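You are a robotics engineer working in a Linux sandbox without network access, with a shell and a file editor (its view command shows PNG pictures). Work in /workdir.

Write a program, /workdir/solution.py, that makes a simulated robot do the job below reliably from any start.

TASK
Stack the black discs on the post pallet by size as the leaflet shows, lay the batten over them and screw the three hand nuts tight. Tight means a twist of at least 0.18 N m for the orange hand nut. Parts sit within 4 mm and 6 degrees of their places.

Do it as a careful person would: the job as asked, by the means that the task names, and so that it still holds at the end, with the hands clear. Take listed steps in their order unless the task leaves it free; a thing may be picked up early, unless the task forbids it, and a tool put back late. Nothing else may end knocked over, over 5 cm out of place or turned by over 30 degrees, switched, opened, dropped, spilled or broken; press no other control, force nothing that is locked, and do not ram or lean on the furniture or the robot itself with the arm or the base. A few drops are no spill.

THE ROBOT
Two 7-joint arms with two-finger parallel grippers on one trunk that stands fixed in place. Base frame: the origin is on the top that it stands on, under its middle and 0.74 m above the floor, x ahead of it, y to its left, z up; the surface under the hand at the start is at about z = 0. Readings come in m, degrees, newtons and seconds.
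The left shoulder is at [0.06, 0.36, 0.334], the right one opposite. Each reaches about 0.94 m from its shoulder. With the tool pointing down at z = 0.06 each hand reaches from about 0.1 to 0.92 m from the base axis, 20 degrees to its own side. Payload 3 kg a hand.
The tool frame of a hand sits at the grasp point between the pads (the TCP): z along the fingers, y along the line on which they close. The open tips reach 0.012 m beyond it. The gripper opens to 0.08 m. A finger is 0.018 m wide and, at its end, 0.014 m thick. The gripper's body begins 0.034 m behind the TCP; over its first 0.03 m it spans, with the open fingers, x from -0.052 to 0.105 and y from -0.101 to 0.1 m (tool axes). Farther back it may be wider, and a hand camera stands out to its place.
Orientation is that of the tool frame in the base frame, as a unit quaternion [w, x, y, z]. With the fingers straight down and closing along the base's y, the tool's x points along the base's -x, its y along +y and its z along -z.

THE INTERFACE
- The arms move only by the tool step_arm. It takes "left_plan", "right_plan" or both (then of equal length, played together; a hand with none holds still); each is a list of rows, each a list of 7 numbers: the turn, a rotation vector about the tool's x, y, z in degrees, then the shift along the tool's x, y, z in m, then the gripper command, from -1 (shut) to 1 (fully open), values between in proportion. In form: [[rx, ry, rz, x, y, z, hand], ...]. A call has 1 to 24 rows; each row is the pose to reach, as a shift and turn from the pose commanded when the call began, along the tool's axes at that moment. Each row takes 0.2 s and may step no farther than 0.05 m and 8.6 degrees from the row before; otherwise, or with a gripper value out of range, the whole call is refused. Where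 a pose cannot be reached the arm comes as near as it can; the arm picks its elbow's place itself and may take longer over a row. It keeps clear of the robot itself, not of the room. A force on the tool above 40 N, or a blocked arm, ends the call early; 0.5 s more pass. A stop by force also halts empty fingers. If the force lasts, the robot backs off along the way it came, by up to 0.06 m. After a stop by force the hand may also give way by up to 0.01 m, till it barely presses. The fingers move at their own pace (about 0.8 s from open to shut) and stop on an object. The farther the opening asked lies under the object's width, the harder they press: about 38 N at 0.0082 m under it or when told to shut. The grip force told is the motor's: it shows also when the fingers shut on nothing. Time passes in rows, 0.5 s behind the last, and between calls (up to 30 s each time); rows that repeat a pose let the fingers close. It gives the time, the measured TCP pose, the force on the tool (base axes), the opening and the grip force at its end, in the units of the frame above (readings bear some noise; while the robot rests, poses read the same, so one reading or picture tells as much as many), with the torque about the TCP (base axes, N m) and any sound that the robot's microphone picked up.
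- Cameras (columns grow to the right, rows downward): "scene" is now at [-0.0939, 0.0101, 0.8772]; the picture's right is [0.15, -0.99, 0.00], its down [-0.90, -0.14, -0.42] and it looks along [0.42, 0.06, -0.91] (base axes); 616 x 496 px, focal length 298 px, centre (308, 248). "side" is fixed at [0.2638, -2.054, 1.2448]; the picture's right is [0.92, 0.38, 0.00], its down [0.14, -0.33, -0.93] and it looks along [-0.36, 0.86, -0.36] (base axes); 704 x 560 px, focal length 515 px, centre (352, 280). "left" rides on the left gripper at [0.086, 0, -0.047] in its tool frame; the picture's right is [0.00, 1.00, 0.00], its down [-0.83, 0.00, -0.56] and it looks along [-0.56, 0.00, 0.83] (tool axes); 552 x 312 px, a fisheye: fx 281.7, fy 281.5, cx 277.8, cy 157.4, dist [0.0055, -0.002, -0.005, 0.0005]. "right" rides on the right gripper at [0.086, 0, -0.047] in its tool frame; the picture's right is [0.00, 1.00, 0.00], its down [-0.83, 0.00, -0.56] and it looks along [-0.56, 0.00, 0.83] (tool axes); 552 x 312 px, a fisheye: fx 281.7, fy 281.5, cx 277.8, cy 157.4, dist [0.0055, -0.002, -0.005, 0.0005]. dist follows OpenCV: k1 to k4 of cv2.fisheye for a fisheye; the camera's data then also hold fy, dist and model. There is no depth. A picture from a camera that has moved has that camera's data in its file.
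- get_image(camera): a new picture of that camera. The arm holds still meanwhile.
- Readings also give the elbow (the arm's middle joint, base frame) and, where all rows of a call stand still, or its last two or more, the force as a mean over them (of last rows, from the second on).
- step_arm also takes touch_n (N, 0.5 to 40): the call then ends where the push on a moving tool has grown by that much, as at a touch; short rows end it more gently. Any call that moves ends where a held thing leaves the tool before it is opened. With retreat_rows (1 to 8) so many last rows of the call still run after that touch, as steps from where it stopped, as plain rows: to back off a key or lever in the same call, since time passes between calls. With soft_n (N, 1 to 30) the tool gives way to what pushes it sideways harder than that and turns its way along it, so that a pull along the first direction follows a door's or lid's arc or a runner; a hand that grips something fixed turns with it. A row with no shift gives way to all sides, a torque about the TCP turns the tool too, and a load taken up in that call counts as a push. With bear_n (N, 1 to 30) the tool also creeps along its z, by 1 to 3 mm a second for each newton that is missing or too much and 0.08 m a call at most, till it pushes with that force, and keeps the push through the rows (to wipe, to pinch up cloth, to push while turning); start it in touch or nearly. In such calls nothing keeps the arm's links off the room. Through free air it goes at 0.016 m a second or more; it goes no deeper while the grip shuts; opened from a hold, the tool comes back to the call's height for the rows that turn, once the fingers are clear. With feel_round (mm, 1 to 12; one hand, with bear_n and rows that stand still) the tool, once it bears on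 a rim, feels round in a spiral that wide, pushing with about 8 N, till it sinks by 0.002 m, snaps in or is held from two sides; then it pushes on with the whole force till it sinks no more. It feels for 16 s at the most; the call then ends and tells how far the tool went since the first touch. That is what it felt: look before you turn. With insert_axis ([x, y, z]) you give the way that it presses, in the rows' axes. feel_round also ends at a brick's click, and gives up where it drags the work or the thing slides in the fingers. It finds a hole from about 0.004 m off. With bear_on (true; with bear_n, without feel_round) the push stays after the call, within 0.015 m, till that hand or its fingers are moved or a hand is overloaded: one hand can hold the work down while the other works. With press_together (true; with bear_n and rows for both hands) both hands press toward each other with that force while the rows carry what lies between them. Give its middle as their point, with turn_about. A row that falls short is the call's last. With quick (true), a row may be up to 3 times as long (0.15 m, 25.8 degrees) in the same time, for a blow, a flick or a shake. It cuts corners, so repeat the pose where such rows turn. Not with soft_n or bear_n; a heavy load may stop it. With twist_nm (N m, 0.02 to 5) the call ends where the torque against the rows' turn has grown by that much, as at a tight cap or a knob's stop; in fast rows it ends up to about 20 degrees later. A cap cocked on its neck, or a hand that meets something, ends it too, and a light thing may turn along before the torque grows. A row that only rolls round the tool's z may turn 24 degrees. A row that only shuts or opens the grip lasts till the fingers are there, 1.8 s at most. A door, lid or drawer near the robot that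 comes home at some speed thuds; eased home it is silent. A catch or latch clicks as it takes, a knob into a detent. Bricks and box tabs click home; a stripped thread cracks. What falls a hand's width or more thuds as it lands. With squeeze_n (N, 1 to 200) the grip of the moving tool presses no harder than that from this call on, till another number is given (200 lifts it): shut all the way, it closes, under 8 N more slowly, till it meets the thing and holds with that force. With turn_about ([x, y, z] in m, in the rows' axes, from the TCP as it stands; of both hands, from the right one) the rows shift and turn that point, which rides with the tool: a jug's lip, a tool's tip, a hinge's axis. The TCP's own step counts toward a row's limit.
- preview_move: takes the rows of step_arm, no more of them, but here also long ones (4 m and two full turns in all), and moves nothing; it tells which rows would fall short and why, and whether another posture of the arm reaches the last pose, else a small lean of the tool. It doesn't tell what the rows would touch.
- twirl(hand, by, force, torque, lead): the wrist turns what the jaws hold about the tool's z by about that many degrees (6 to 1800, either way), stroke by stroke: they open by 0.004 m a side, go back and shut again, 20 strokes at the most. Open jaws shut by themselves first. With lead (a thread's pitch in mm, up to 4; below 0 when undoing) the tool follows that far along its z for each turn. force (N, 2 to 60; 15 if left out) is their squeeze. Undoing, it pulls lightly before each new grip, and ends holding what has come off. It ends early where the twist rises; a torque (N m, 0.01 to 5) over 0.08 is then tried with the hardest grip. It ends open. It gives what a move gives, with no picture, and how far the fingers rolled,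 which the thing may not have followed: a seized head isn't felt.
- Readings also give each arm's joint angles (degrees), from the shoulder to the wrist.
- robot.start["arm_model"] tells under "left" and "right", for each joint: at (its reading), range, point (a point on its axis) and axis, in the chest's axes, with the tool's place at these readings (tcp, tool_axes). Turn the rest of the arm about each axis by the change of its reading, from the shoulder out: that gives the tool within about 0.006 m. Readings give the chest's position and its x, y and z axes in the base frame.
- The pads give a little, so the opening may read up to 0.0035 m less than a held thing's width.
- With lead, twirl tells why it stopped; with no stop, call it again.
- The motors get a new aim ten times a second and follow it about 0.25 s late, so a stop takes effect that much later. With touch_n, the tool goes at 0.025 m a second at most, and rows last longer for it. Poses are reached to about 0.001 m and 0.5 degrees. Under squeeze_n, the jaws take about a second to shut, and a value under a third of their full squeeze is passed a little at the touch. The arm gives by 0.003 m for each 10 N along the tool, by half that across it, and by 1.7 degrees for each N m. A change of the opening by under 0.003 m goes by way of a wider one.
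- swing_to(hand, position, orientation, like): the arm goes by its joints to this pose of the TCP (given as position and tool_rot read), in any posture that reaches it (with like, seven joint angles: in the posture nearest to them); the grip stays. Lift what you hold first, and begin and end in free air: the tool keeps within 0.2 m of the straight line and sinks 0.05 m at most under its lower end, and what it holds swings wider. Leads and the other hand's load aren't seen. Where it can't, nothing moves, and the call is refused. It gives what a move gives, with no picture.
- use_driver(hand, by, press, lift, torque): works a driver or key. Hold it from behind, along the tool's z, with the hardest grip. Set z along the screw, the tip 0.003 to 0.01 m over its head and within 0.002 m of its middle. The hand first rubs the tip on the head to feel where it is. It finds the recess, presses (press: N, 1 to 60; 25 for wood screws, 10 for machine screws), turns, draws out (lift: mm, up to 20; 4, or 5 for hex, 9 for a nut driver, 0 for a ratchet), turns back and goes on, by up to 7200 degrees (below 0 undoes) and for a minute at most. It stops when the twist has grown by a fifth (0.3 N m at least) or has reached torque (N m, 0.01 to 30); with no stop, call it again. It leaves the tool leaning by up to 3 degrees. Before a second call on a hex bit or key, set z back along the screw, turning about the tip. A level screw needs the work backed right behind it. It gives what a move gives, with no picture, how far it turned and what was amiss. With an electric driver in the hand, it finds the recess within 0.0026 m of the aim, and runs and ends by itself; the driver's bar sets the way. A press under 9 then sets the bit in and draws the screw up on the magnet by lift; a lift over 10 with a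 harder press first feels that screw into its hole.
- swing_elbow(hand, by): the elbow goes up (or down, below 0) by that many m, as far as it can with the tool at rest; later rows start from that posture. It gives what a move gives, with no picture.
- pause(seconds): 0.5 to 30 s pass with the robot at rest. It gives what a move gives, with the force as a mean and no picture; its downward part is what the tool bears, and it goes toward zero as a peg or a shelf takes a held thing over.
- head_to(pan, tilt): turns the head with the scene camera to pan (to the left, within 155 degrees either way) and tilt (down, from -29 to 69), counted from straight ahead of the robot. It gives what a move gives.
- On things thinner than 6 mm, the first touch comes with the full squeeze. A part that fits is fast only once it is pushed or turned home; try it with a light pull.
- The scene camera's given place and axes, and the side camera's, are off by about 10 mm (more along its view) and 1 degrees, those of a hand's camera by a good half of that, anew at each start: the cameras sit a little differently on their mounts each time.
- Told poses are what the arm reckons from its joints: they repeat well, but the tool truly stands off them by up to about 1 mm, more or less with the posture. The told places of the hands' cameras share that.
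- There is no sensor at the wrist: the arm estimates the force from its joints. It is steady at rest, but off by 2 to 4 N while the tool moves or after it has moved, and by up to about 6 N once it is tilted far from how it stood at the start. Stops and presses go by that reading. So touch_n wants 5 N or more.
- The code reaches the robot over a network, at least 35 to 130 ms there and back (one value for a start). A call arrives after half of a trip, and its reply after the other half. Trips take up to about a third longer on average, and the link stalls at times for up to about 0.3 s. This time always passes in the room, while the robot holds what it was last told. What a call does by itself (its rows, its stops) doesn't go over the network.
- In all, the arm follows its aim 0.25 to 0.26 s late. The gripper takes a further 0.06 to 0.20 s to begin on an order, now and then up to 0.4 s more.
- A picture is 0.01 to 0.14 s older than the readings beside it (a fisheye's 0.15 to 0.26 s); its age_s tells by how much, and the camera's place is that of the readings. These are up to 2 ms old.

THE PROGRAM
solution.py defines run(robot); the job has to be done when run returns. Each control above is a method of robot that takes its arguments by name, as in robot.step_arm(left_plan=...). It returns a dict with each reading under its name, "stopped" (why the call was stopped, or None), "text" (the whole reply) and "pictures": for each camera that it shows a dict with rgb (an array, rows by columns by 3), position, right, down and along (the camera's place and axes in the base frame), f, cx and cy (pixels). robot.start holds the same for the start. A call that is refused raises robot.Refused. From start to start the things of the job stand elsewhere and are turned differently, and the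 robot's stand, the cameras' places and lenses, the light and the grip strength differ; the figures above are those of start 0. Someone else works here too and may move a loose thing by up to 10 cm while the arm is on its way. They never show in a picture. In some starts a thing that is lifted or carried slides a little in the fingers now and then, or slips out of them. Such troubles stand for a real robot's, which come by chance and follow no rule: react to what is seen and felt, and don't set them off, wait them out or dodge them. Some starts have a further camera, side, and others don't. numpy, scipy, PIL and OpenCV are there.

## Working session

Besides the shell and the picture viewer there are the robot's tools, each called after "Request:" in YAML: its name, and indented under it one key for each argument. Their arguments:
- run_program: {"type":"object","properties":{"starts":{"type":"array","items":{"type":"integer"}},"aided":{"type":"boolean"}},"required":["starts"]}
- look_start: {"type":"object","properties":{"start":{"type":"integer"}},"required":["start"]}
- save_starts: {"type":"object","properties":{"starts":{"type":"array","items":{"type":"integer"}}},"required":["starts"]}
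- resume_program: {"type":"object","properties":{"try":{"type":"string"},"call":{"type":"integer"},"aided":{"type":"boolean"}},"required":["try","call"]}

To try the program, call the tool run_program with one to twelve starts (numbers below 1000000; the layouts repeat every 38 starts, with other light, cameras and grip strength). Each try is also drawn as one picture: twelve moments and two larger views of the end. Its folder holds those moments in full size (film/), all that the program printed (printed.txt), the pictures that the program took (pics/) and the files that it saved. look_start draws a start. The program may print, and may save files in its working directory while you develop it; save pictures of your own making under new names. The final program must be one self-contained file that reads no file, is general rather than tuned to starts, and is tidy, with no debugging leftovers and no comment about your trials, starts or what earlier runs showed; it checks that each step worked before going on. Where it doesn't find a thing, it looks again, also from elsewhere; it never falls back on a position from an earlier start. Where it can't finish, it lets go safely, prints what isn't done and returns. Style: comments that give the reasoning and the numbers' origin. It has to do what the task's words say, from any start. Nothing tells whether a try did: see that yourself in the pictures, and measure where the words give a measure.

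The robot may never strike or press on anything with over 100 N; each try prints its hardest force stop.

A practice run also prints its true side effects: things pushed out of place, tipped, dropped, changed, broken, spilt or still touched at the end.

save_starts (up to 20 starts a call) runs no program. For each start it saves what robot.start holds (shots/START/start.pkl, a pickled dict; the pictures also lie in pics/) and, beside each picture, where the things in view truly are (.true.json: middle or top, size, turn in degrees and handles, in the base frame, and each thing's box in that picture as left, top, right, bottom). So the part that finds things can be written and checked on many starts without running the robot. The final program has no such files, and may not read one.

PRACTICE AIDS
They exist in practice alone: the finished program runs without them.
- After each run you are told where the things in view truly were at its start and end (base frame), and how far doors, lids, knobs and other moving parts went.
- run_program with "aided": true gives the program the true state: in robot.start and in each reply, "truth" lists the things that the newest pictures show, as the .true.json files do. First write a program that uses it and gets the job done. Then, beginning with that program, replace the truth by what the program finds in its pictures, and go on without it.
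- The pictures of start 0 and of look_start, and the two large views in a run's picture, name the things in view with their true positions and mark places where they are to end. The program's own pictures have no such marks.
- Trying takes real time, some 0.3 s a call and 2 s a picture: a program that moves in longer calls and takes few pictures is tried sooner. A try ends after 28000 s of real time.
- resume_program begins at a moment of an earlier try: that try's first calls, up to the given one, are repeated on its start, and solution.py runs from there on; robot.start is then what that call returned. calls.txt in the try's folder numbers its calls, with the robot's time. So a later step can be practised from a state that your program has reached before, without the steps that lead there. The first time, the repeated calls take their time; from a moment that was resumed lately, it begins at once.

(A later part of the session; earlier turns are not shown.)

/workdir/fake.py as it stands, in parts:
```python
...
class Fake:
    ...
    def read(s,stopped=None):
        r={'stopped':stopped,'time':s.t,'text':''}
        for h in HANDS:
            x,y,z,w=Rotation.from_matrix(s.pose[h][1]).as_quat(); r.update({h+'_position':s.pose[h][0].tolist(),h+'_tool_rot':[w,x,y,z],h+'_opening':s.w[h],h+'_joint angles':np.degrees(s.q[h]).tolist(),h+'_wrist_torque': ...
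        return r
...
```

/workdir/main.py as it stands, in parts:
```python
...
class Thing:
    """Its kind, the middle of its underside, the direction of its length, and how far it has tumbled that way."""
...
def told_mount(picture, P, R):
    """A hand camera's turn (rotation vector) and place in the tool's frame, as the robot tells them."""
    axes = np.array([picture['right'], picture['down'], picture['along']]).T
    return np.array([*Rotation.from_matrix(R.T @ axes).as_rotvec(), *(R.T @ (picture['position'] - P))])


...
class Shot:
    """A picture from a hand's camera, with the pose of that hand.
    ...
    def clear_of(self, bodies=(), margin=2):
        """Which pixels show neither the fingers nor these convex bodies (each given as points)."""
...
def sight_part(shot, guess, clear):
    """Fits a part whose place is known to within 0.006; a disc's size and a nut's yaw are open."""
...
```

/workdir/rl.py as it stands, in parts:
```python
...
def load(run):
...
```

View /tmp/end037.png

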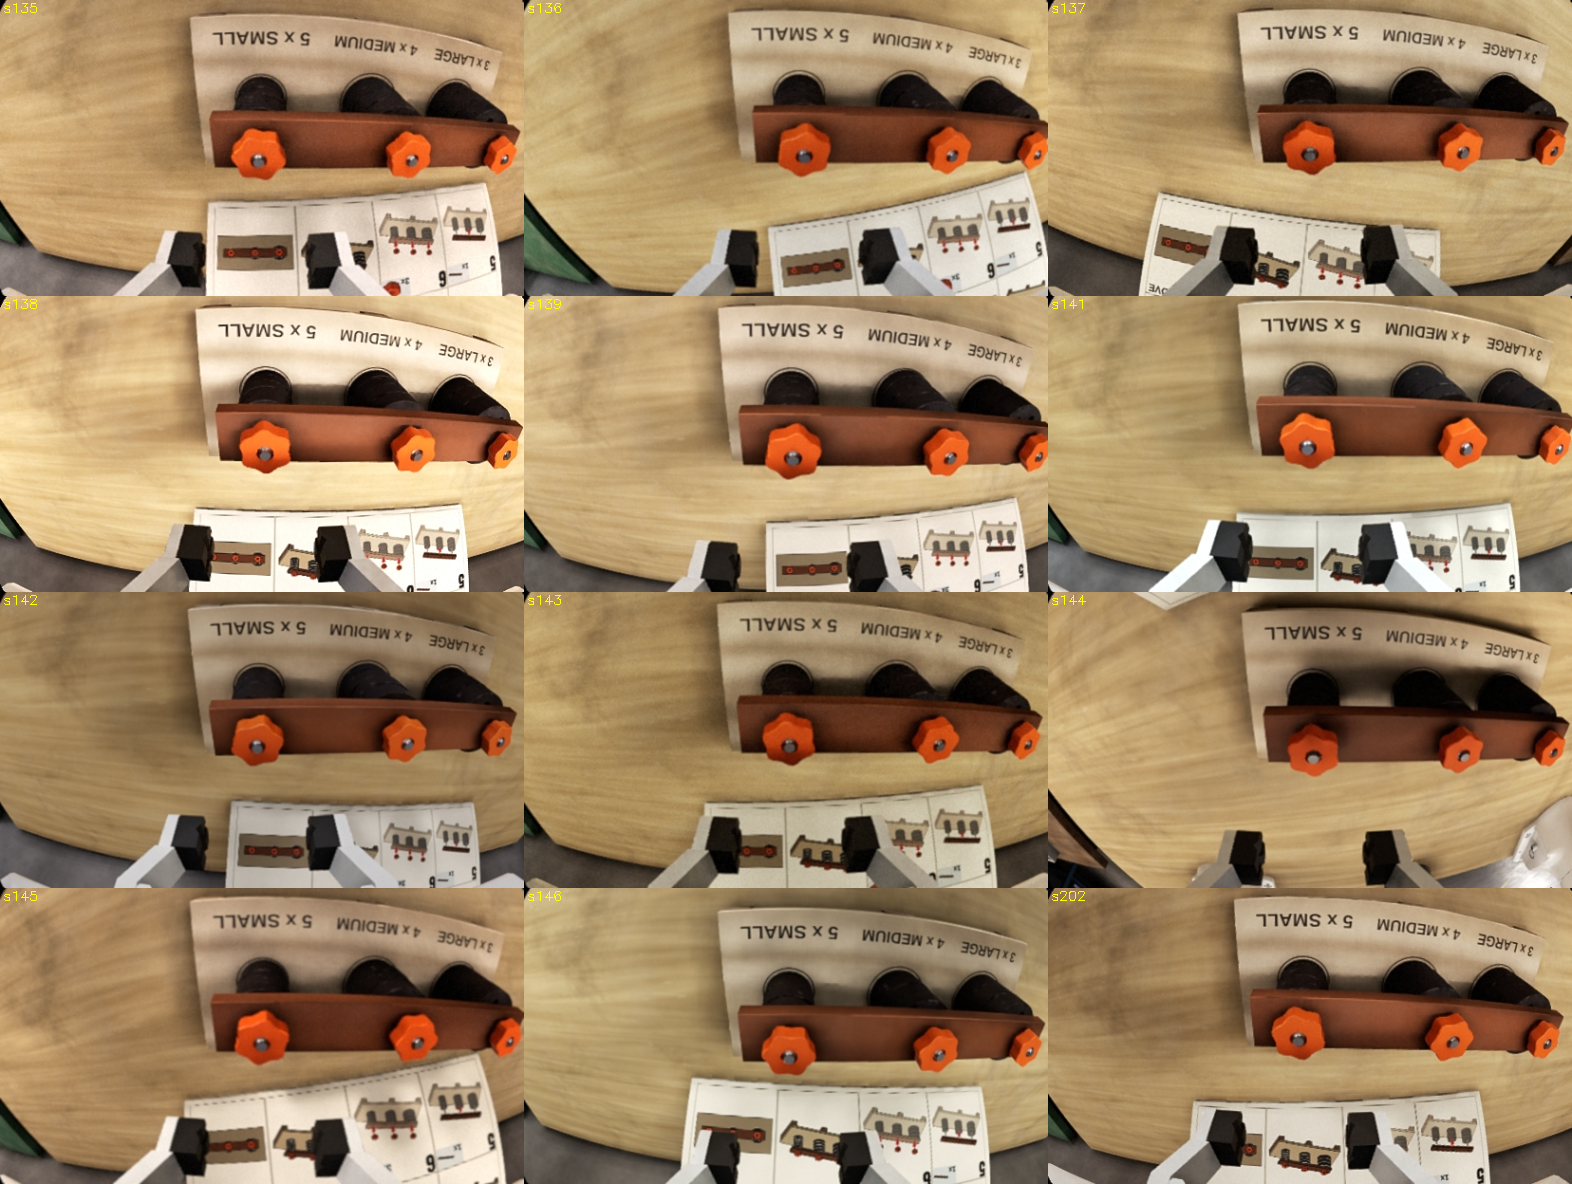

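```bash
cd /workdir && cat src/d_shot.py | head -70; cat runs/037_start143/pics/$(ls runs/037_start143/pics | sort -n | tail -2 | head -1); ls runs/037_start143/pics | grep png | sort -n | tail -22 | tr '\n' ' '; grep -n "def sight_part" -A22 src/f_parts.py
```

```text
# ---------------------------------------------------------------------------------------------
# Pictures, and fitting known outlines to them
# ---------------------------------------------------------------------------------------------

def told_mount(picture, P, R):
    """A hand camera's turn (rotation vector) and place in the tool's frame, as the robot tells them."""
    axes = np.array([picture['right'], picture['down'], picture['along']]).T
    return np.array([*Rotation.from_matrix(R.T @ axes).as_rotvec(), *(R.T @ (picture['position'] - P))])


def circle(radius, count=48):
    angle = np.linspace(0, 2 * np.pi, count, endpoint=False)
    return radius * np.stack([np.cos(angle), np.sin(angle), 0 * angle], 1)


def box(x, y, z):
    """Points all over a box; with a fisheye, its corners alone would not span its picture."""
    return np.stack(np.meshgrid(*[np.linspace(*ends, 7) for ends in (x, y, z)]), -1).reshape(-1, 3)


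def grid(x, y, z, pitch):
    """Points on a level plane, with x along the columns and y along the rows."""
    X, Y = np.meshgrid(np.arange(x[0], x[1] + pitch / 2, pitch), np.arange(y[0], y[1] + pitch / 2, pitch))
    return np.stack([X, Y, np.full_like(X, z)], -1)


def sample(image, pixels):
    pixels = np.asarray(pixels, np.float32)
    flat = pixels.reshape(len(pixels), -1, 2)
    return cv2.remap(image, flat, None, cv2.INTER_LINEAR, borderMode=cv2.BORDER_REPLICATE).reshape(pixels.shape[:-1])


class Shot:
    """A picture from a hand's camera, with the pose of that hand.

    The mount is shared by all shots of a hand, so that calibrating it corrects earlier shots too."""

    def __init__(self, picture, pose, opening, mount):
        self.pose, self.mount = pose, mount
        self.focal, self.centre = np.array([picture['f'], picture['fy']]), np.array([picture['cx'], picture['cy']])
        self.distortion = [*picture['dist'][::-1], 1.0]
        # Logarithms make contrasts the same in any light; the 10 keeps the grain down in the dark.
        red, green, blue = np.log(cv2.GaussianBlur(picture['rgb'].astype(np.float32), (0, 0), 0.7) + 10).transpose(2, 0, 1)
        self.light, self.redness, self.paleness = (red + green) / 2, red - green, blue - red
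        self.fingers = [box((-0.012, 0.012), side * (opening / 2 + np.array(y)), z) @ pose[1].T + pose[0]
                        for side in (1, -1) for y, z in (((-0.002, 0.018), (-0.012, 0.013)), ((0.002, 0.030), (-0.04, -0.005)))]

    def camera(self):
        P, R = self.pose
        return P + R @ self.mount[3:], R @ Rotation.from_rotvec(self.mount[:3]).as_matrix()

    def project(self, points):
        origin, axes = self.camera()
        local = (points - origin) @ axes
        aside = norm(local[..., :2], axis=-1) + 1e-12
        angle = np.arctan2(aside, local[..., 2])
        bent = angle * np.polyval(self.distortion, np.minimum(angle, 1.3) ** 2)      # 1.3 rad lies past the corners
        return self.centre + self.focal * local[..., :2] * (bent / aside)[..., None]

    def clear_of(self, bodies=(), margin=2):
        """Which pixels show neither the fingers nor these convex bodies (each given as points)."""
        mask = np.zeros(self.light.shape, np.float32)
        mask[3:-3, 3:-3] = 1
        for body in (*self.fingers, *bodies):
            hull = cv2.convexHull(self.project(body).round().astype(np.int32))
            cv2.fillConvexPoly(mask, hull, 0)
            cv2.polylines(mask, [hull], True, 0, 2 * margin)
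        return mask
{"position": [0.2986, -0.0033, 0.2377], "right": [-0.0043, 1.0, 0.0012], "down": [0.8276, 0.0028, 0.5612], "along": [0.5612, 0.0035, -0.8276], "f": 281.7, "cx": 277.8, "cy": 157.4, "fy": 281.5, "dist": [0.0055, -0.002, -0.005, 0.0005], "model": "fisheye", "age_s": 0.213}430_left.png 438_left.png 449_left.png 454_left.png 462_left.png 469_left.png 474_left.png 483_left.png 490_left.png 495_left.png 514_left.png 522_left.png 529_left.png 532_left.png 562_left.png 592_left.png 621_left.png 630_left.png 633_left.png 642_left.png 645_left.png 655_left.png 102:def sight_part(shot, guess, clear):
103-    """Fits a part whose place is known to within 0.006; a disc's size and a nut's yaw are open."""
104-    reach = max(3.0, 0.006 * shot.focal[0] / norm(at(guess.xy, guess.z) - shot.camera()[0]))
105-    sighting = fit_part(shot, guess, (reach, reach / 2 + 1), clear)
106-    part = sighting.part
107-    if part.kind in DISCS:
108-        trials = [replace(part, kind=disc_like(SIZE[part.kind][0] / 2 + sighting.swell))]
109-    else:
110-        trials = [replace(part, yaw=part.yaw + more) for more in ((0, 20, 40) if part.kind == 'nut' else (0,))]
111-    return max((fit_part(shot, trial, (reach / 3 + 2, 3, 2), clear) for trial in trials), key=lambda s: s.likeness)
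112-
113-
114-def is_sound(sighting, in_view=0.6, likeness=0.78):
115-    """Sizes differ by 0.005 in radius; blur shrinks or swells an outline by up to a pixel."""
116-    return (sighting.likeness > likeness and sighting.in_view >= in_view
117-            and abs(sighting.swell) < 0.0012 + sighting.distance / 280)
118-
119-
120-def find_parts(shot, hidden, z=0.0):
121-    """All parts that a shot shows lying at a height: dark and red patches whose outlines fit."""
122-    pitch = 0.002
123-    points = grid(*TABLE, z + 0.008, pitch)
124-    pixels = shot.project(points)
```

```bash
cd /workdir && cat > t50.py <<'E'
# independent measure of each nut's turn (mod 60) from the pictures of an unaided run, against the batten's direction
import sys,glob,json,numpy as np,cv2
from PIL import Image
def warp(im,c,xy,z,half,p=0.0004):
    a=np.arange(-half,half,p); X,Y=np.meshgrid(xy[0]+a,xy[1]+a)
    L=(np.stack([X,Y,X*0+z],-1)-c['position'])@np.array([c['right'],c['down'],c['along']]).T
    r=np.hypot(L[...,0],L[...,1])+1e-9; t=np.arctan2(r,L[...,2]); k=c['dist']; d=t*(1+k[0]*t**2+k[1]*t**4+k[2]*t**6+k[3]*t**8)
    return cv2.remap(im,(c['cx']+c['f']*L[...,0]*d/r).astype('f4'),(c['cy']+c['fy']*L[...,1]*d/r).astype('f4'),cv2.INTER_LINEAR),X,Y
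for run in sys.argv[1:]:
    seq=[]
    for f in sorted(glob.glob(run+'/pics/*.png'),key=lambda f:int(f.split('/')[-1].split('_')[0])):
        if 'left' not in f and 'right' not in f: continue
        c=json.load(open(f[:-3]+'json'))
        if abs(c['position'][2]-0.238)>0.012 or abs(c['along'][2]+0.83)>0.03: continue
        h=np.array(c['along'][:2]); xy=np.array(c['position'][:2])+0.086*h/np.linalg.norm(h)
        im=np.array(Image.open(f).convert('RGB')).astype('f4')
        w,X,Y=warp(im,c,xy,0.122,0.04)
        R=w[...,0]; red=(R-w[...,2])/(R+10)
        sc=cv2.GaussianBlur(R*(red>0.6),(0,0),15); core=R[(sc>0.9*sc.max())]
        m=((red>0.62)&(R>0.80*np.percentile(core,80))).astype('u1')
        cs=cv2.findContours(m,cv2.RETR_EXTERNAL,cv2.CHAIN_APPROX_NONE)[0]
        if not cs: continue
        k=max(cs,key=cv2.contourArea); A=cv2.contourArea(k)*0.16
        if not 480<A<950: continue
        mm=np.zeros_like(m); cv2.drawContours(mm,[k],0,1,-1); z=(X+1j*Y)[mm>0]; mid=z.mean(); z=z-mid
        if abs(mid-(xy[0]+1j*xy[1]))>0.02: continue
        h6=((z/abs(z))**6).mean()
        # pallet's direction: the deck's labels' edge and the batten's edges
        w,X,Y=warp(im,c,xy,0.106,0.07); g=np.log(w.mean(-1)+10); g=cv2.GaussianBlur(g,(0,0),2)
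        G=cv2.Sobel(g,-1,1,0)+1j*cv2.Sobel(g,-1,0,1); G=G*(abs(X+1j*Y-mid)>0.025)*(abs((X-mid.real)*h[0]+(Y-mid.imag)*h[1])<0.03*np.linalg.norm(h))
        ang=np.degrees(np.angle(G**2))/2; base=np.degrees(np.arctan2(h[1],h[0])); d=(ang-base+90)%180-90
        H=cv2.GaussianBlur(np.histogram(d,np.arange(-60,60.1,0.25),weights=abs(G)**2)[0][None],(0,0),4)[0]
        seq.append((mid,np.degrees(np.angle(h6))/6-(base-60+0.25*H.argmax()),abs(h6),f.split('/')[-1][:-4]))
    posts=[]
    for s in seq:
        for p in posts:
            if abs(p[0][0]-s[0])<0.04: p.append(s); break
        else: posts.append([s])
    print(run[5:],*[[int(round((p[0][1]-s[1])%60)) for s in p[1:]] for p in posts])
E
python3 t50.py runs/036_* runs/037_*
```

```text
Traceback (most recent call last):
  File "/workdir/t50.py", line 20, in <module>
    m=((red>0.62)&(R>0.80*np.percentile(core,80))).astype('u1')
                          ~~~~~~~~~~~~~^^^^^^^^^
IndexError: index -1 is out of bounds for axis 0 with size 0
```

```bash
cd /workdir && sed -i 's/^        m=((red>0.62)/        if not len(core): continue\n        m=((red>0.62)/' t50.py && python3 t50.py runs/036_* runs/037_*
```

```text
036_start126 [] []
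036_start130
036_start132 [1, 58, 58] [59, 57, 55] [57, 60]
036_start133 [58, 40, 41] [59, 42, 44] [31, 34]
036_start134 [7, 53, 6] [58, 36] [14]
036_start140 [58] []
036_start164 [59] [4, 53] []
036_start178
037_start135 [1, 17, 19] [57, 29, 30] [57]
037_start136 [1, 32, 52, 52] [12, 34, 47, 48] [57, 40, 40]
037_start137
037_start138 []
037_start139 [0] [58] []
037_start141 [60] [] []
037_start142 [] []
037_start143
037_start144 [40, 40] [44, 48] [47, 48]
037_start145 [0, 46, 48] [9]
037_start146 [59] [59] [56]
037_start202
```

```bash
cd /workdir && cat > t51.py <<'E'
# each nut's turn (mod 60) from the pictures of a run, against the direction of the batten's edges
import sys,glob,json,numpy as np,cv2
from PIL import Image
from multiprocessing import Pool
from main import *
exec(open('t50.py').read().split('for run in')[0])
NOM=np.array([[0,1,0],[-0.829,0,-0.559],[-0.559,0,0.829]]).T
def one(run):
    seq=[]; fs=sorted([f for f in glob.glob(run+'/pics/*.png') if 'left' in f or 'right' in f],key=lambda f:int(f.split('/')[-1].split('_')[0]))
    for f in fs[len(fs)//2:]:
        c=json.load(open(f[:-3]+'json'))
        if abs(c['position'][2]-0.238)>0.012 or abs(c['along'][2]+0.83)>0.03: continue
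        R=Rotation.from_matrix(np.array([c['right'],c['down'],c['along']]).T@NOM.T).as_matrix(); P=c['position']-R@[0.086,0,-0.047]
        c['rgb']=np.array(Image.open(f).convert('RGB')); sh=Shot(c,(P,R),0.042,told_mount(c,P,R))
        s=max((sight_part(sh,Thing('nut',P[:2]+(a,b),0,0.109),sh.clear_of()) for a in(-.009,0,.009) for b in(-.009,0,.009)),key=lambda s:s.likeness)
        if s.likeness<0.6: continue
        mid=s.part.xy@[1,1j]; h=np.array(c['along'][:2])
        w,X,Y=warp(c['rgb'].astype('f4'),c,s.part.xy,0.106,0.07); g=cv2.GaussianBlur(np.log(w.mean(-1)+10),(0,0),2)
        G=cv2.Sobel(g,-1,1,0)+1j*cv2.Sobel(g,-1,0,1); G=G*(abs(X+1j*Y-mid)>0.025)*(abs((X-mid.real)*h[0]+(Y-mid.imag)*h[1])<0.03*norm(h))
        base=np.degrees(np.arctan2(h[1],h[0])); d=(np.degrees(np.angle(G**2))/2-base+90)%180-90
        H=cv2.GaussianBlur(np.histogram(d,np.arange(-60,60.1,0.25),weights=abs(G)**2)[0][None],(0,0),4)[0]
        seq.append((mid,s.part.yaw-(base-60+0.25*H.argmax())))
    posts=[]
    for s in seq:
        for p in posts:
            if abs(p[0][0]-s[0])<0.04: p.append(s); break
        else: posts.append([s])
    return ' '.join([run[5:]]+[str([int(round((p[0][1]-s[1]+10)%60-10)) for s in p[1:]]) for p in posts])
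if __name__=='__main__':
    cv2.setNumThreads(1)
    for l in Pool(6).imap(one,sys.argv[1:]): print(l)
E
OMP_NUM_THREADS=1 timeout 550 python3 t51.py runs/036_* runs/037_*
```

```text
036_start126 [0, 38, 35] [0, 33, 40] [1, 40, 38]
036_start130 [0, 37, 40] [0, 43, 47] [1, 44, 48]
036_start132 [0, 43, 43] [0, 37, 42] [0, 44, 47]
036_start133 [1, 36, 37] [1, 42, 42] [1, 44, 46]
036_start134 [0, 39, 39] [-1, 40, 43] [-2, 41, 42]
036_start140 [-2, 37, 43] [0, 44, -10] [-5, 42, 45]
036_start164 [1, 40, 47] [-2, 40, 41] [1, 41, 50]
036_start178 [-1, 37, 40] [1, 38, 43] [8, 48, 49]
037_start135 [0, 37, 39] [0, 41, 46] [1, 47, 48]
037_start136 [1, 37, 49, -7] [0, 38, -8, -8] [-2, 44, 49]
037_start137 [2, 39, 42, 45] [-2, 36, 40] [-4, 43, 44]
037_start138 [-1, 37, 37] [-1, 30, 38] [3, 40, 40]
037_start139 [-1, 42, 44] [0, 46, -7] [0, -8, -7]
037_start141 [-1, 35, 40] [-1, 36, 41] [-1, 46, 47]
037_start142 [0, 39, 41] [1, 39, 39] [1, 32, 33]
037_start143 [0, 37, 39] [0, 38, 39] [0, 46, 44]
037_start144 [-1, 39, 39] [-1, 43, 45] [0, 48, 45]
037_start145 [0, 36, 36] [2, 40, 34] [1, 33, 40]
037_start146 [0, 37, 43] [-4, 35, 41] [-1, 47, 47]
037_start202 [0, 41, 50, 50] [0, 44, 44] [3, 44, -7, -9]
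```

Request:
run_program:
  starts: [147,148,149,150,151,152,153,154,155,156,157,158]

```text
start 147: the program ran to its end; ended at 1451 s after 867 calls; force stops 0; side effects: none; picture: runs/038_start147/film.png
truly, at the start (base frame, m): post pallet middle [0.367, 0.035, 0.062], turned -91.0 degrees; large black disc middle [0.01, 0.187, 0.01], turned -149.0 degrees; large black disc middle [0.323, -0.173, 0.01], turned 120.0 degrees; large black disc middle [0.408, 0.27, 0.01], turned 42.0 degrees; medium black disc middle [0.152, -0.268, 0.008], turned -117.0 degrees; medium black disc middle [0.306, 0.252, 0.008], turned 128.0 degrees; medium black disc middle [0.528, -0.206, 0.008], turned 136.0 degrees; medium black disc middle [0.281, 0.454, 0.008], turned 154.0 degrees; small black disc middle [0.259, 0.384, 0.006], turned 95.0 degrees; small black disc middle [0.232, -0.263, 0.006], turned -154.0 degrees; small black disc middle [0.426, -0.263, 0.006], turned 4.0 degrees; small black disc middle [0.506, 0.415, 0.006], turned -134.0 degrees; small black disc middle [0.25, -0.409, 0.006], turned 113.0 degrees; clamp batten middle [0.201, 0.063, 0.006], turned -116.0 degrees; orange hand nut middle [0.143, -0.107, 0.008], turned 21.0 degrees; orange hand nut middle [0.247, -0.173, 0.008], turned -3.0 degrees
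truly, at the end (base frame, m): post pallet middle [0.366, 0.036, 0.062], turned -92.0 degrees; large black disc middle [0.369, 0.13, 0.084], turned -7.0 degrees; large black disc middle [0.37, 0.131, 0.044], turned 178.0 degrees; large black disc middle [0.37, 0.13, 0.064], turned -3.0 degrees; medium black disc middle [0.367, 0.036, 0.086], turned -120.0 degrees; medium black disc middle [0.367, 0.036, 0.041], turned 156.0 degrees; medium black disc middle [0.366, 0.036, 0.056], turned 88.0 degrees; medium black disc middle [0.367, 0.035, 0.071], turned 84.0 degrees; small black disc middle [0.363, -0.059, 0.088], turned 39.0 degrees; small black disc middle [0.363, -0.06, 0.064], turned -141.0 degrees; small black disc middle [0.364, -0.06, 0.04], turned 46.0 degrees; small black disc middle [0.363, -0.06, 0.052], turned 164.0 degrees; small black disc middle [0.364, -0.059, 0.076], turned 175.0 degrees; clamp batten middle [0.366, 0.035, 0.1], turned -92.0 degrees; orange hand nut middle [0.366, 0.036, 0.114], turned -3.0 degrees; orange hand nut middle [0.37, 0.131, 0.114], turned -26.0 degrees
put on large disc 1: it is no longer where it was
put on medium disc 4: the fingers did not get down to it
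put on the nut on the small post: it has slid in the fingers
put on the nut on the small post: it has slid in the fingers
Done.

start 148: the program ran to its end; ended at 1023 s after 605 calls; force stops 0; side effects: none; picture: runs/038_start148/film.png
truly, at the start (base frame, m): post pallet middle [0.38, 0.2, 0.062], turned -90.0 degrees; large black disc middle [0.339, -0.006, 0.01], turned -5.0 degrees; large black disc middle [0.503, 0.443, 0.01], turned 128.0 degrees; medium black disc middle [0.378, 0.44, 0.008], turned -54.0 degrees; medium black disc middle [0.557, -0.186, 0.008], turned -145.0 degrees; medium black disc middle [0.435, 0.676, 0.008], turned -165.0 degrees; small black disc middle [0.289, 0.552, 0.006], turned 130.0 degrees; small black disc middle [0.424, -0.146, 0.006], turned -58.0 degrees; small black disc middle [0.421, -0.05, 0.006], turned -82.0 degrees; small black disc middle [0.508, 0.529, 0.006], turned 177.0 degrees; small black disc middle [0.378, -0.32, 0.006], turned 163.0 degrees; clamp batten middle [0.25, 0.172, 0.006], turned 97.0 degrees; orange hand nut middle [0.237, 0.006, 0.008], turned -125.0 degrees; orange hand nut middle [0.32, -0.099, 0.008], turned 136.0 degrees; orange hand nut middle [0.245, 0.373, 0.008], turned -175.0 degrees; leaflet middle [0.622, 0.139, 0.133], turned -91.0 degrees
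truly, at the end (base frame, m): post pallet middle [0.381, 0.201, 0.062], turned -92.0 degrees; large black disc middle [0.384, 0.296, 0.084], turned 29.0 degrees; large black disc middle [0.384, 0.296, 0.064], turned 53.0 degrees; large black disc middle [0.384, 0.296, 0.044], turned 67.0 degrees; medium black disc middle [0.381, 0.201, 0.071], turned 139.0 degrees; medium black disc middle [0.381, 0.201, 0.041], turned -101.0 degrees; medium black disc middle [0.381, 0.201, 0.086], turned -177.0 degrees; medium black disc middle [0.381, 0.201, 0.056], turned 133.0 degrees; small black disc middle [0.378, 0.105, 0.088], turned 56.0 degrees; small black disc middle [0.378, 0.106, 0.04], turned -29.0 degrees; small black disc middle [0.378, 0.106, 0.052], turned -69.0 degrees; small black disc middle [0.378, 0.106, 0.076], turned 131.0 degrees; small black disc middle [0.378, 0.106, 0.064], turned -137.0 degrees; clamp batten middle [0.381, 0.202, 0.1], turned 88.0 degrees; orange hand nut middle [0.381, 0.201, 0.114], turned -172.0 degrees; orange hand nut middle [0.383, 0.296, 0.114], turned 106.0 degrees
Done.

start 149: the program ran to its end; ended at 1080 s after 641 calls; force stops 0; side effects: none; picture: runs/038_start149/film.png
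truly, at the start (base frame, m): post pallet middle [0.362, 0.005, 0.062], turned -91.0 degrees; large black disc middle [0.265, 0.39, 0.01], turned 119.0 degrees; large black disc middle [0.401, -0.204, 0.01], turned 89.0 degrees; large black disc middle [0.496, 0.079, 0.01], turned 41.0 degrees; medium black disc middle [0.282, -0.266, 0.008], turned -38.0 degrees; medium black disc middle [0.461, 0.206, 0.008], turned -98.0 degrees; medium black disc middle [0.442, -0.306, 0.008], turned -25.0 degrees; medium black disc middle [0.364, 0.441, 0.008], turned -126.0 degrees; small black disc middle [0.397, 0.353, 0.006], turned 26.0 degrees; small black disc middle [0.364, -0.297, 0.006], turned 172.0 degrees; small black disc middle [0.537, -0.202, 0.006], turned -128.0 degrees; small black disc middle [0.541, 0.337, 0.006], turned 111.0 degrees; small black disc middle [0.502, -0.396, 0.006], turned 160.0 degrees; clamp batten middle [0.154, 0.03, 0.006], turned 70.0 degrees; orange hand nut middle [0.251, -0.12, 0.008], turned 146.0 degrees; orange hand nut middle [0.284, -0.195, 0.008], turned -119.0 degrees
truly, at the end (base frame, m): post pallet middle [0.364, 0.005, 0.062], turned -92.0 degrees; large black disc middle [0.368, 0.1, 0.084], turned 59.0 degrees; large black disc middle [0.368, 0.1, 0.064], turned 98.0 degrees; large black disc middle [0.368, 0.1, 0.044], turned 24.0 degrees; medium black disc middle [0.365, 0.005, 0.056], turned 6.0 degrees; medium black disc middle [0.365, 0.004, 0.041], turned -114.0 degrees; medium black disc middle [0.364, 0.005, 0.071], turned 17.0 degrees; medium black disc middle [0.365, 0.005, 0.086], turned 171.0 degrees; small black disc middle [0.362, -0.09, 0.064], turned -19.0 degrees; small black disc middle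 [0.362, -0.09, 0.052], turned -174.0 degrees; small black disc middle [0.361, -0.091, 0.04], turned -131.0 degrees; small black disc middle [0.362, -0.09, 0.076], turned 125.0 degrees; small black disc middle [0.36, -0.09, 0.088], turned -142.0 degrees; clamp batten middle [0.364, 0.005, 0.1], turned 88.0 degrees; orange hand nut middle [0.364, 0.005, 0.114], turned 88.0 degrees; orange hand nut middle [0.367, 0.1, 0.114], turned 170.0 degrees
put on large disc 2: it is no longer where it was
Done.

start 150: the program ran to its end; ended at 1062 s after 627 calls; force stops 0; side effects: none; picture: runs/038_start150/film.png
truly, at the start (base frame, m): post pallet middle [0.393, 0.219, 0.062], turned -96.0 degrees; large black disc middle [0.246, 0.562, 0.01], turned 108.0 degrees; large black disc middle [0.364, -0.028, 0.01], turned 11.0 degrees; large black disc middle [0.493, 0.46, 0.01], turned 125.0 degrees; medium black disc middle [0.179, -0.054, 0.008], turned -180.0 degrees; medium black disc middle [0.394, 0.443, 0.008], turned 77.0 degrees; medium black disc middle [0.475, -0.121, 0.008], turned -173.0 degrees; medium black disc middle [0.372, 0.618, 0.008], turned 87.0 degrees; small black disc middle [0.309, 0.428, 0.006], turned -163.0 degrees; small black disc middle [0.344, -0.148, 0.006], turned 97.0 degrees; small black disc middle [0.475, 0.0, 0.006], turned -1.0 degrees; small black disc middle [0.564, 0.579, 0.006], turned 37.0 degrees; small black disc middle [0.199, -0.178, 0.006], turned -168.0 degrees; clamp batten middle [0.224, 0.17, 0.006], turned -114.0 degrees; orange hand nut middle [0.147, 0.014, 0.008], turned 97.0 degrees; orange hand nut middle [0.273, -0.031, 0.008], turned -4.0 degrees
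truly, at the end (base frame, m): post pallet middle [0.393, 0.219, 0.062], turned -96.0 degrees; large black disc middle [0.404, 0.314, 0.084], turned 22.0 degrees; large black disc middle [0.404, 0.313, 0.064], turned 35.0 degrees; large black disc middle [0.404, 0.313, 0.044], turned 88.0 degrees; medium black disc middle [0.394, 0.219, 0.056], turned -126.0 degrees; medium black disc middle [0.394, 0.219, 0.086], turned 26.0 degrees; medium black disc middle [0.394, 0.22, 0.041], turned -149.0 degrees; medium black disc middle [0.394, 0.219, 0.071], turned 20.0 degrees; small black disc middle [0.383, 0.125, 0.088], turned -113.0 degrees; small black disc middle [0.383, 0.124, 0.04], turned 136.0 degrees; small black disc middle [0.382, 0.125, 0.052], turned 23.0 degrees; small black disc middle [0.384, 0.124, 0.064], turned -14.0 degrees; small black disc middle [0.384, 0.124, 0.076], turned -112.0 degrees; clamp batten middle [0.393, 0.22, 0.1], turned 84.0 degrees; orange hand nut middle [0.393, 0.219, 0.114], turned -176.0 degrees; orange hand nut middle [0.404, 0.314, 0.114], turned -34.0 degrees
put on small disc 2: it is no longer where it was
Done.

start 151: the program ran to its end; ended at 1053 s after 658 calls; force stops 0; side effects: none; picture: runs/038_start151/film.png
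truly, at the start (base frame, m): post pallet middle [0.371, 0.21, 0.062], turned -95.0 degrees; large black disc middle [0.166, 0.552, 0.01], turned -65.0 degrees; large black disc middle [0.357, -0.059, 0.01], turned 11.0 degrees; large black disc middle [0.418, 0.433, 0.01], turned 112.0 degrees; medium black disc middle [0.279, -0.113, 0.008], turned -6.0 degrees; medium black disc middle [0.307, 0.436, 0.008], turned 155.0 degrees; medium black disc middle [0.474, -0.158, 0.008], turned 23.0 degrees; medium black disc middle [0.384, 0.644, 0.008], turned -179.0 degrees; small black disc middle [0.282, 0.558, 0.006], turned 144.0 degrees; small black disc middle [0.28, -0.233, 0.006], turned 70.0 degrees; small black disc middle [0.444, -0.056, 0.006], turned 9.0 degrees; small black disc middle [0.432, 0.535, 0.006], turned -99.0 degrees; small black disc middle [0.369, -0.279, 0.006], turned -168.0 degrees; clamp batten middle [0.243, 0.225, 0.006], turned -92.0 degrees; orange hand nut middle [0.127, 0.064, 0.008], turned 72.0 degrees; orange hand nut middle [0.14, 0.007, 0.008], turned 70.0 degrees
truly, at the end (base frame, m): post pallet middle [0.371, 0.21, 0.062], turned -96.0 degrees; large black disc middle [0.381, 0.305, 0.084], turned -144.0 degrees; large black disc middle [0.381, 0.305, 0.044], turned -18.0 degrees; large black disc middle [0.381, 0.305, 0.064], turned 62.0 degrees; medium black disc middle [0.371, 0.211, 0.056], turned 34.0 degrees; medium black disc middle [0.371, 0.21, 0.086], turned 100.0 degrees; medium black disc middle [0.372, 0.21, 0.041], turned 47.0 degrees; medium black disc middle [0.371, 0.21, 0.071], turned 116.0 degrees; small black disc middle [0.362, 0.116, 0.088], turned 79.0 degrees; small black disc middle [0.362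, 0.116, 0.064], turned 109.0 degrees; small black disc middle [0.362, 0.116, 0.076], turned 33.0 degrees; small black disc middle [0.362, 0.116, 0.04], turned -149.0 degrees; small black disc middle [0.362, 0.116, 0.052], turned -129.0 degrees; clamp batten middle [0.371, 0.211, 0.1], turned -96.0 degrees; orange hand nut middle [0.361, 0.116, 0.114], turned 77.0 degrees; orange hand nut middle [0.38, 0.305, 0.114], turned -126.0 degrees
put on large disc 1: it is no longer where it was
Done.

start 152: the program ran to its end; ended at 970 s after 599 calls; force stops 0; side effects: none; picture: runs/038_start152/film.png
truly, at the start (base frame, m): post pallet middle [0.418, 0.099, 0.062], turned -82.0 degrees; large black disc middle [0.281, -0.154, 0.01], turned -141.0 degrees; large black disc middle [0.49, 0.328, 0.01], turned 36.0 degrees; medium black disc middle [0.361, -0.318, 0.008], turned -3.0 degrees; medium black disc middle [0.359, 0.372, 0.008], turned -158.0 degrees; medium black disc middle [0.528, -0.234, 0.008], turned 81.0 degrees; medium black disc middle [0.387, 0.571, 0.008], turned -15.0 degrees; small black disc middle [0.28, 0.507, 0.006], turned -12.0 degrees; small black disc middle [0.387, -0.192, 0.006], turned 93.0 degrees; small black disc middle [0.52, -0.124, 0.006], turned -114.0 degrees; small black disc middle [0.421, 0.449, 0.006], turned 146.0 degrees; small black disc middle [0.413, -0.417, 0.006], turned 137.0 degrees; clamp batten middle [0.182, 0.078, 0.006], turned -19.0 degrees; orange hand nut middle [0.246, -0.061, 0.008], turned 72.0 degrees; leaflet middle [0.673, 0.096, 0.133], turned -90.0 degrees
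truly, at the end (base frame, m): post pallet middle [0.418, 0.101, 0.062], turned -85.0 degrees; large black disc middle [0.41, 0.195, 0.084], turned -28.0 degrees; large black disc middle [0.41, 0.196, 0.064], turned -105.0 degrees; large black disc middle [0.41, 0.196, 0.044], turned -4.0 degrees; medium black disc middle [0.418, 0.102, 0.071], turned 18.0 degrees; medium black disc middle [0.419, 0.1, 0.086], turned 161.0 degrees; medium black disc middle [0.418, 0.101, 0.056], turned 102.0 degrees; medium black disc middle [0.419, 0.101, 0.041], turned -85.0 degrees; small black disc middle [0.428, 0.006, 0.088], turned -70.0 degrees; small black disc middle [0.428, 0.006, 0.04], turned 110.0 degrees; small black disc middle [0.427, 0.007, 0.064], turned -95.0 degrees; small black disc middle [0.427, 0.006, 0.052], turned 91.0 degrees; small black disc middle [0.427, 0.007, 0.076], turned -159.0 degrees; clamp batten middle [0.418, 0.1, 0.1], turned -85.0 degrees; orange hand nut middle [0.418, 0.101, 0.114], turned -65.0 degrees; orange hand nut middle [0.409, 0.195, 0.114], turned 53.0 degrees
Done.

start 153: the program ran to its end; ended at 1198 s after 687 calls; force stops 0; side effects: none; picture: runs/038_start153/film.png
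truly, at the start (base frame, m): post pallet middle [0.365, -0.002, 0.062], turned -85.0 degrees; large black disc middle [0.395, -0.278, 0.01], turned 71.0 degrees; large black disc middle [0.52, 0.164, 0.01], turned -96.0 degrees; medium black disc middle [0.29, -0.225, 0.008], turned -122.0 degrees; medium black disc middle [0.427, 0.234, 0.008], turned 37.0 degrees; medium black disc middle [0.522, -0.326, 0.008], turned -167.0 degrees; medium black disc middle [0.315, 0.393, 0.008], turned 73.0 degrees; small black disc middle [0.291, 0.282, 0.006], turned 150.0 degrees; small black disc middle [0.311, -0.346, 0.006], turned 3.0 degrees; small black disc middle [0.528, -0.161, 0.006], turned -104.0 degrees; small black disc middle [0.399, 0.367, 0.006], turned -97.0 degrees; small black disc middle [0.519, -0.487, 0.006], turned -172.0 degrees; clamp batten middle [0.139, 0.005, 0.006], turned 84.0 degrees; orange hand nut middle [0.207, -0.161, 0.008], turned 75.0 degrees; orange hand nut middle [0.268, 0.201, 0.008], turned 143.0 degrees; leaflet middle [0.673, 0.008, 0.133], turned -89.0 degrees
truly, at the end (base frame, m): post pallet middle [0.364, 0.002, 0.062], turned -86.0 degrees; large black disc middle [0.359, 0.098, 0.084], turned 168.0 degrees; large black disc middle [0.359, 0.098, 0.064], turned 115.0 degrees; large black disc middle [0.358, 0.097, 0.044], turned -108.0 degrees; medium black disc middle [0.364, 0.003, 0.056], turned -133.0 degrees; medium black disc middle [0.364, 0.003, 0.041], turned 11.0 degrees; medium black disc middle [0.364, 0.003, 0.071], turned -119.0 degrees; medium black disc middle [0.365, 0.002, 0.086], turned 11.0 degrees; small black disc middle [0.37, -0.092, 0.076], turned 124.0 degrees; small black disc middle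 [0.37, -0.092, 0.04], turned 21.0 degrees; small black disc middle [0.37, -0.092, 0.088], turned -131.0 degrees; small black disc middle [0.37, -0.092, 0.052], turned -154.0 degrees; small black disc middle [0.37, -0.092, 0.064], turned -108.0 degrees; clamp batten middle [0.364, 0.003, 0.1], turned 94.0 degrees; orange hand nut middle [0.364, 0.002, 0.114], turned 56.0 degrees; orange hand nut middle [0.358, 0.097, 0.114], turned 124.0 degrees
put on large disc 1: it is no longer where it was
Done.

start 154: the program ran to its end; ended at 987 s after 606 calls; force stops 0; side effects: none; picture: runs/038_start154/film.png
truly, at the start (base frame, m): post pallet middle [0.417, 0.097, 0.062], turned -76.0 degrees; large black disc middle [0.383, -0.125, 0.01], turned 85.0 degrees; large black disc middle [0.488, 0.332, 0.01], turned -73.0 degrees; medium black disc middle [0.272, -0.13, 0.008], turned 8.0 degrees; medium black disc middle [0.555, -0.199, 0.008], turned 79.0 degrees; small black disc middle [0.415, 0.469, 0.006], turned 34.0 degrees; small black disc middle [0.212, -0.225, 0.006], turned 80.0 degrees; small black disc middle [0.469, -0.118, 0.006], turned -121.0 degrees; small black disc middle [0.594, 0.417, 0.006], turned -104.0 degrees; small black disc middle [0.401, -0.269, 0.006], turned -99.0 degrees; clamp batten middle [0.158, 0.166, 0.006], turned 48.0 degrees; orange hand nut middle [0.248, -0.031, 0.008], turned 84.0 degrees; orange hand nut middle [0.287, -0.208, 0.008], turned 163.0 degrees; leaflet middle [0.673, 0.121, 0.133], turned -90.0 degrees
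truly, at the end (base frame, m): post pallet middle [0.416, 0.098, 0.062], turned -77.0 degrees; large black disc middle [0.395, 0.191, 0.084], turned -137.0 degrees; large black disc middle [0.395, 0.191, 0.064], turned 68.0 degrees; large black disc middle [0.395, 0.191, 0.044], turned -105.0 degrees; medium black disc middle [0.416, 0.097, 0.041], turned 37.0 degrees; medium black disc middle [0.417, 0.098, 0.071], turned 45.0 degrees; medium black disc middle [0.416, 0.097, 0.056], turned 92.0 degrees; medium black disc middle [0.417, 0.098, 0.086], turned -90.0 degrees; small black disc middle [0.438, 0.005, 0.052], turned -12.0 degrees; small black disc middle [0.438, 0.005, 0.064], turned 93.0 degrees; small black disc middle [0.438, 0.005, 0.088], turned 118.0 degrees; small black disc middle [0.438, 0.006, 0.076], turned -62.0 degrees; small black disc middle [0.437, 0.004, 0.04], turned -70.0 degrees; clamp batten middle [0.416, 0.099, 0.1], turned -77.0 degrees; orange hand nut middle [0.395, 0.19, 0.114], turned 39.0 degrees; orange hand nut middle [0.416, 0.098, 0.114], turned 140.0 degrees
Done.

start 155: the program ran to its end; ended at 959 s after 603 calls; force stops 0; side effects: none; picture: runs/038_start155/film.png
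truly, at the start (base frame, m): post pallet middle [0.38, 0.1, 0.062], turned -90.0 degrees; large black disc middle [0.247, 0.312, 0.01], turned 102.0 degrees; large black disc middle [0.372, -0.143, 0.01], turned -43.0 degrees; large black disc middle [0.509, 0.256, 0.01], turned 91.0 degrees; medium black disc middle [0.242, -0.208, 0.008], turned 62.0 degrees; medium black disc middle [0.419, 0.314, 0.008], turned 157.0 degrees; medium black disc middle [0.551, -0.218, 0.008], turned 107.0 degrees; medium black disc middle [0.291, 0.465, 0.008], turned -30.0 degrees; small black disc middle [0.402, 0.411, 0.006], turned -179.0 degrees; small black disc middle [0.443, -0.24, 0.006], turned -132.0 degrees; small black disc middle [0.471, -0.143, 0.006], turned 3.0 degrees; small black disc middle [0.469, 0.458, 0.006], turned 158.0 degrees; small black disc middle [0.364, -0.421, 0.006], turned 60.0 degrees; clamp batten middle [0.145, 0.111, 0.006], turned -107.0 degrees; orange hand nut middle [0.268, -0.088, 0.008], turned -107.0 degrees; orange hand nut middle [0.16, -0.048, 0.008], turned 2.0 degrees
truly, at the end (base frame, m): post pallet middle [0.38, 0.1, 0.062], turned -91.0 degrees; large black disc middle [0.382, 0.195, 0.084], turned 84.0 degrees; large black disc middle [0.382, 0.195, 0.044], turned -29.0 degrees; large black disc middle [0.382, 0.195, 0.064], turned 120.0 degrees; medium black disc middle [0.381, 0.1, 0.041], turned 92.0 degrees; medium black disc middle [0.381, 0.1, 0.071], turned -142.0 degrees; medium black disc middle [0.381, 0.1, 0.056], turned 92.0 degrees; medium black disc middle [0.381, 0.1, 0.086], turned -102.0 degrees; small black disc middle [0.38, 0.005, 0.04], turned 135.0 degrees; small black disc middle [0.38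, 0.004, 0.052], turned -117.0 degrees; small black disc middle [0.38, 0.005, 0.064], turned 16.0 degrees; small black disc middle [0.379, 0.004, 0.076], turned 98.0 degrees; small black disc middle [0.379, 0.005, 0.088], turned 121.0 degrees; clamp batten middle [0.38, 0.1, 0.1], turned -91.0 degrees; orange hand nut middle [0.38, 0.1, 0.114], turned -145.0 degrees; orange hand nut middle [0.381, 0.195, 0.114], turned -54.0 degrees
Done.

start 156: the program ran to its end; ended at 1186 s after 742 calls; force stops 0; side effects: none; picture: runs/038_start156/film.png
truly, at the start (base frame, m): post pallet middle [0.376, 0.121, 0.062], turned -90.0 degrees; large black disc middle [0.288, 0.502, 0.01], turned -113.0 degrees; large black disc middle [0.391, -0.137, 0.01], turned -148.0 degrees; large black disc middle [0.473, 0.352, 0.01], turned 171.0 degrees; medium black disc middle [0.168, -0.175, 0.008], turned 21.0 degrees; medium black disc middle [0.392, 0.331, 0.008], turned 163.0 degrees; medium black disc middle [0.543, -0.235, 0.008], turned 25.0 degrees; medium black disc middle [0.396, 0.559, 0.008], turned 110.0 degrees; small black disc middle [0.371, 0.431, 0.006], turned 110.0 degrees; small black disc middle [0.387, -0.225, 0.006], turned -126.0 degrees; small black disc middle [0.492, -0.147, 0.006], turned -167.0 degrees; small black disc middle [0.573, 0.422, 0.006], turned -19.0 degrees; small black disc middle [0.239, -0.261, 0.006], turned -68.0 degrees; clamp batten middle [0.227, 0.167, 0.006], turned -73.0 degrees; orange hand nut middle [0.253, -0.076, 0.008], turned 35.0 degrees; orange hand nut middle [0.313, -0.093, 0.008], turned 155.0 degrees
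truly, at the end (base frame, m): post pallet middle [0.375, 0.121, 0.062], turned -91.0 degrees; large black disc middle [0.377, 0.216, 0.084], turned 163.0 degrees; large black disc middle [0.376, 0.217, 0.044], turned -119.0 degrees; large black disc middle [0.377, 0.216, 0.064], turned 137.0 degrees; medium black disc middle [0.376, 0.121, 0.056], turned 57.0 degrees; medium black disc middle [0.376, 0.121, 0.086], turned -137.0 degrees; medium black disc middle [0.376, 0.121, 0.071], turned 10.0 degrees; medium black disc middle [0.375, 0.121, 0.041], turned 34.0 degrees; small black disc middle [0.374, 0.026, 0.064], turned 65.0 degrees; small black disc middle [0.374, 0.026, 0.076], turned -97.0 degrees; small black disc middle [0.374, 0.026, 0.052], turned -152.0 degrees; small black disc middle [0.374, 0.026, 0.04], turned -65.0 degrees; small black disc middle [0.374, 0.026, 0.088], turned -47.0 degrees; clamp batten middle [0.374, 0.122, 0.1], turned -91.0 degrees; orange hand nut middle [0.376, 0.216, 0.114], turned -9.0 degrees; orange hand nut middle [0.375, 0.121, 0.114], turned 82.0 degrees
put on large disc 1: it slipped from the fingers
put on medium disc 2: it has slid in the fingers
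put on small disc 5: the left hand did not get through (stopped (left hand): the held thing left the tool; the commanded pose is now the measured one)
Done.

start 157: the program ran to its end; ended at 1071 s after 648 calls; force stops 0; side effects: none; picture: runs/038_start157/film.png
truly, at the start (base frame, m): post pallet middle [0.456, -0.022, 0.062], turned -88.0 degrees; large black disc middle [0.173, 0.246, 0.01], turned -140.0 degrees; large black disc middle [0.374, -0.245, 0.01], turned -30.0 degrees; large black disc middle [0.627, 0.262, 0.01], turned -14.0 degrees; medium black disc middle [0.357, -0.414, 0.008], turned -179.0 degrees; medium black disc middle [0.449, 0.211, 0.008], turned 101.0 degrees; medium black disc middle [0.525, -0.36, 0.008], turned 62.0 degrees; medium black disc middle [0.466, 0.536, 0.008], turned -176.0 degrees; small black disc middle [0.418, 0.313, 0.006], turned 102.0 degrees; small black disc middle [0.275, -0.364, 0.006], turned -145.0 degrees; small black disc middle [0.521, -0.258, 0.006], turned 88.0 degrees; small black disc middle [0.505, 0.423, 0.006], turned 80.0 degrees; small black disc middle [0.232, -0.51, 0.006], turned 151.0 degrees; clamp batten middle [0.275, 0.03, 0.006], turned -103.0 degrees; orange hand nut middle [0.237, -0.164, 0.008], turned 4.0 degrees; orange hand nut middle [0.253, -0.257, 0.008], turned 21.0 degrees
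truly, at the end (base frame, m): post pallet middle [0.455, -0.022, 0.062], turned -91.0 degrees; large black disc middle [0.457, 0.073, 0.064], turned 175.0 degrees; large black disc middle [0.458, 0.073, 0.044], turned 14.0 degrees; large black disc middle [0.457, 0.073, 0.084], turned 35.0 degrees; medium black disc middle [0.456, -0.022, 0.086], turned -137.0 degrees; medium black disc middle [0.456, -0.022, 0.056], turned 55.0 degrees; medium black disc middle [0.456, -0.023, 0.071], turned 106.0 degrees; medium black disc middle [0.454, -0.022, 0.041], turned 108.0 degrees; small black disc middle [0.454, -0.118, 0.04], turned 72.0 degrees; small black disc middle [0.454, -0.117, 0.076], turned -12.0 degrees; small black disc middle [0.454, -0.117, 0.052], turned 42.0 degrees; small black disc middle [0.454, -0.117, 0.064], turned 19.0 degrees; small black disc middle [0.454, -0.117, 0.088], turned -134.0 degrees; clamp batten middle [0.455, -0.022, 0.1], turned -91.0 degrees; orange hand nut middle [0.455, -0.022, 0.114], turned -11.0 degrees; orange hand nut middle [0.457, 0.073, 0.114], turned 7.0 degrees
Done.

start 158: the program ran to its end; ended at 1352 s after 791 calls; force stops 0; side effects: none; picture: runs/038_start158/film.png
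truly, at the start (base frame, m): post pallet middle [0.42, 0.095, 0.062], turned -109.0 degrees; large black disc middle [0.241, 0.438, 0.01], turned -15.0 degrees; large black disc middle [0.343, -0.162, 0.01], turned -32.0 degrees; large black disc middle [0.468, 0.343, 0.01], turned 40.0 degrees; medium black disc middle [0.175, -0.219, 0.008], turned 92.0 degrees; medium black disc middle [0.369, 0.319, 0.008], turned 139.0 degrees; medium black disc middle [0.479, -0.265, 0.008], turned 39.0 degrees; medium black disc middle [0.331, 0.519, 0.008], turned -132.0 degrees; small black disc middle [0.47, 0.46, 0.006], turned 61.0 degrees; small black disc middle [0.385, -0.279, 0.006], turned 104.0 degrees; small black disc middle [0.438, -0.165, 0.006], turned -133.0 degrees; small black disc middle [0.556, 0.467, 0.006], turned 141.0 degrees; small black disc middle [0.255, -0.373, 0.006], turned -47.0 degrees; clamp batten middle [0.146, 0.175, 0.006], turned 45.0 degrees; orange hand nut middle [0.194, -0.033, 0.008], turned 96.0 degrees; orange hand nut middle [0.237, -0.117, 0.008], turned 134.0 degrees
truly, at the end (base frame, m): post pallet middle [0.42, 0.093, 0.062], turned -110.0 degrees; large black disc middle [0.453, 0.181, 0.084], turned -78.0 degrees; large black disc middle [0.453, 0.182, 0.064], turned -122.0 degrees; large black disc middle [0.453, 0.182, 0.044], turned 5.0 degrees; medium black disc middle [0.42, 0.092, 0.056], turned 177.0 degrees; medium black disc middle [0.42, 0.092, 0.071], turned 115.0 degrees; medium black disc middle [0.42, 0.092, 0.041], turned 64.0 degrees; medium black disc middle [0.42, 0.093, 0.086], turned 162.0 degrees; small black disc middle [0.387, 0.003, 0.064], turned 11.0 degrees; small black disc middle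 [0.388, 0.003, 0.052], turned 129.0 degrees; small black disc middle [0.388, 0.004, 0.076], turned -110.0 degrees; small black disc middle [0.387, 0.003, 0.04], turned 90.0 degrees; small black disc middle [0.388, 0.003, 0.088], turned 10.0 degrees; clamp batten middle [0.419, 0.094, 0.1], turned -110.0 degrees; orange hand nut middle [0.452, 0.182, 0.114], turned 32.0 degrees; orange hand nut middle [0.42, 0.093, 0.114], turned 114.0 degrees
put on large disc 2: it is no longer where it was
put on medium disc 3: it slipped from the fingers
put on small disc 4: the left hand did not get through (stopped in row 5 (left hand): the held thing left the tool; the commanded pose is now the measured one)
put on the nut on the small post: the left hand did not get through (stopped in row 12 (left hand): the held thing left the tool; the commanded pose is now the measured one)
Done.
```

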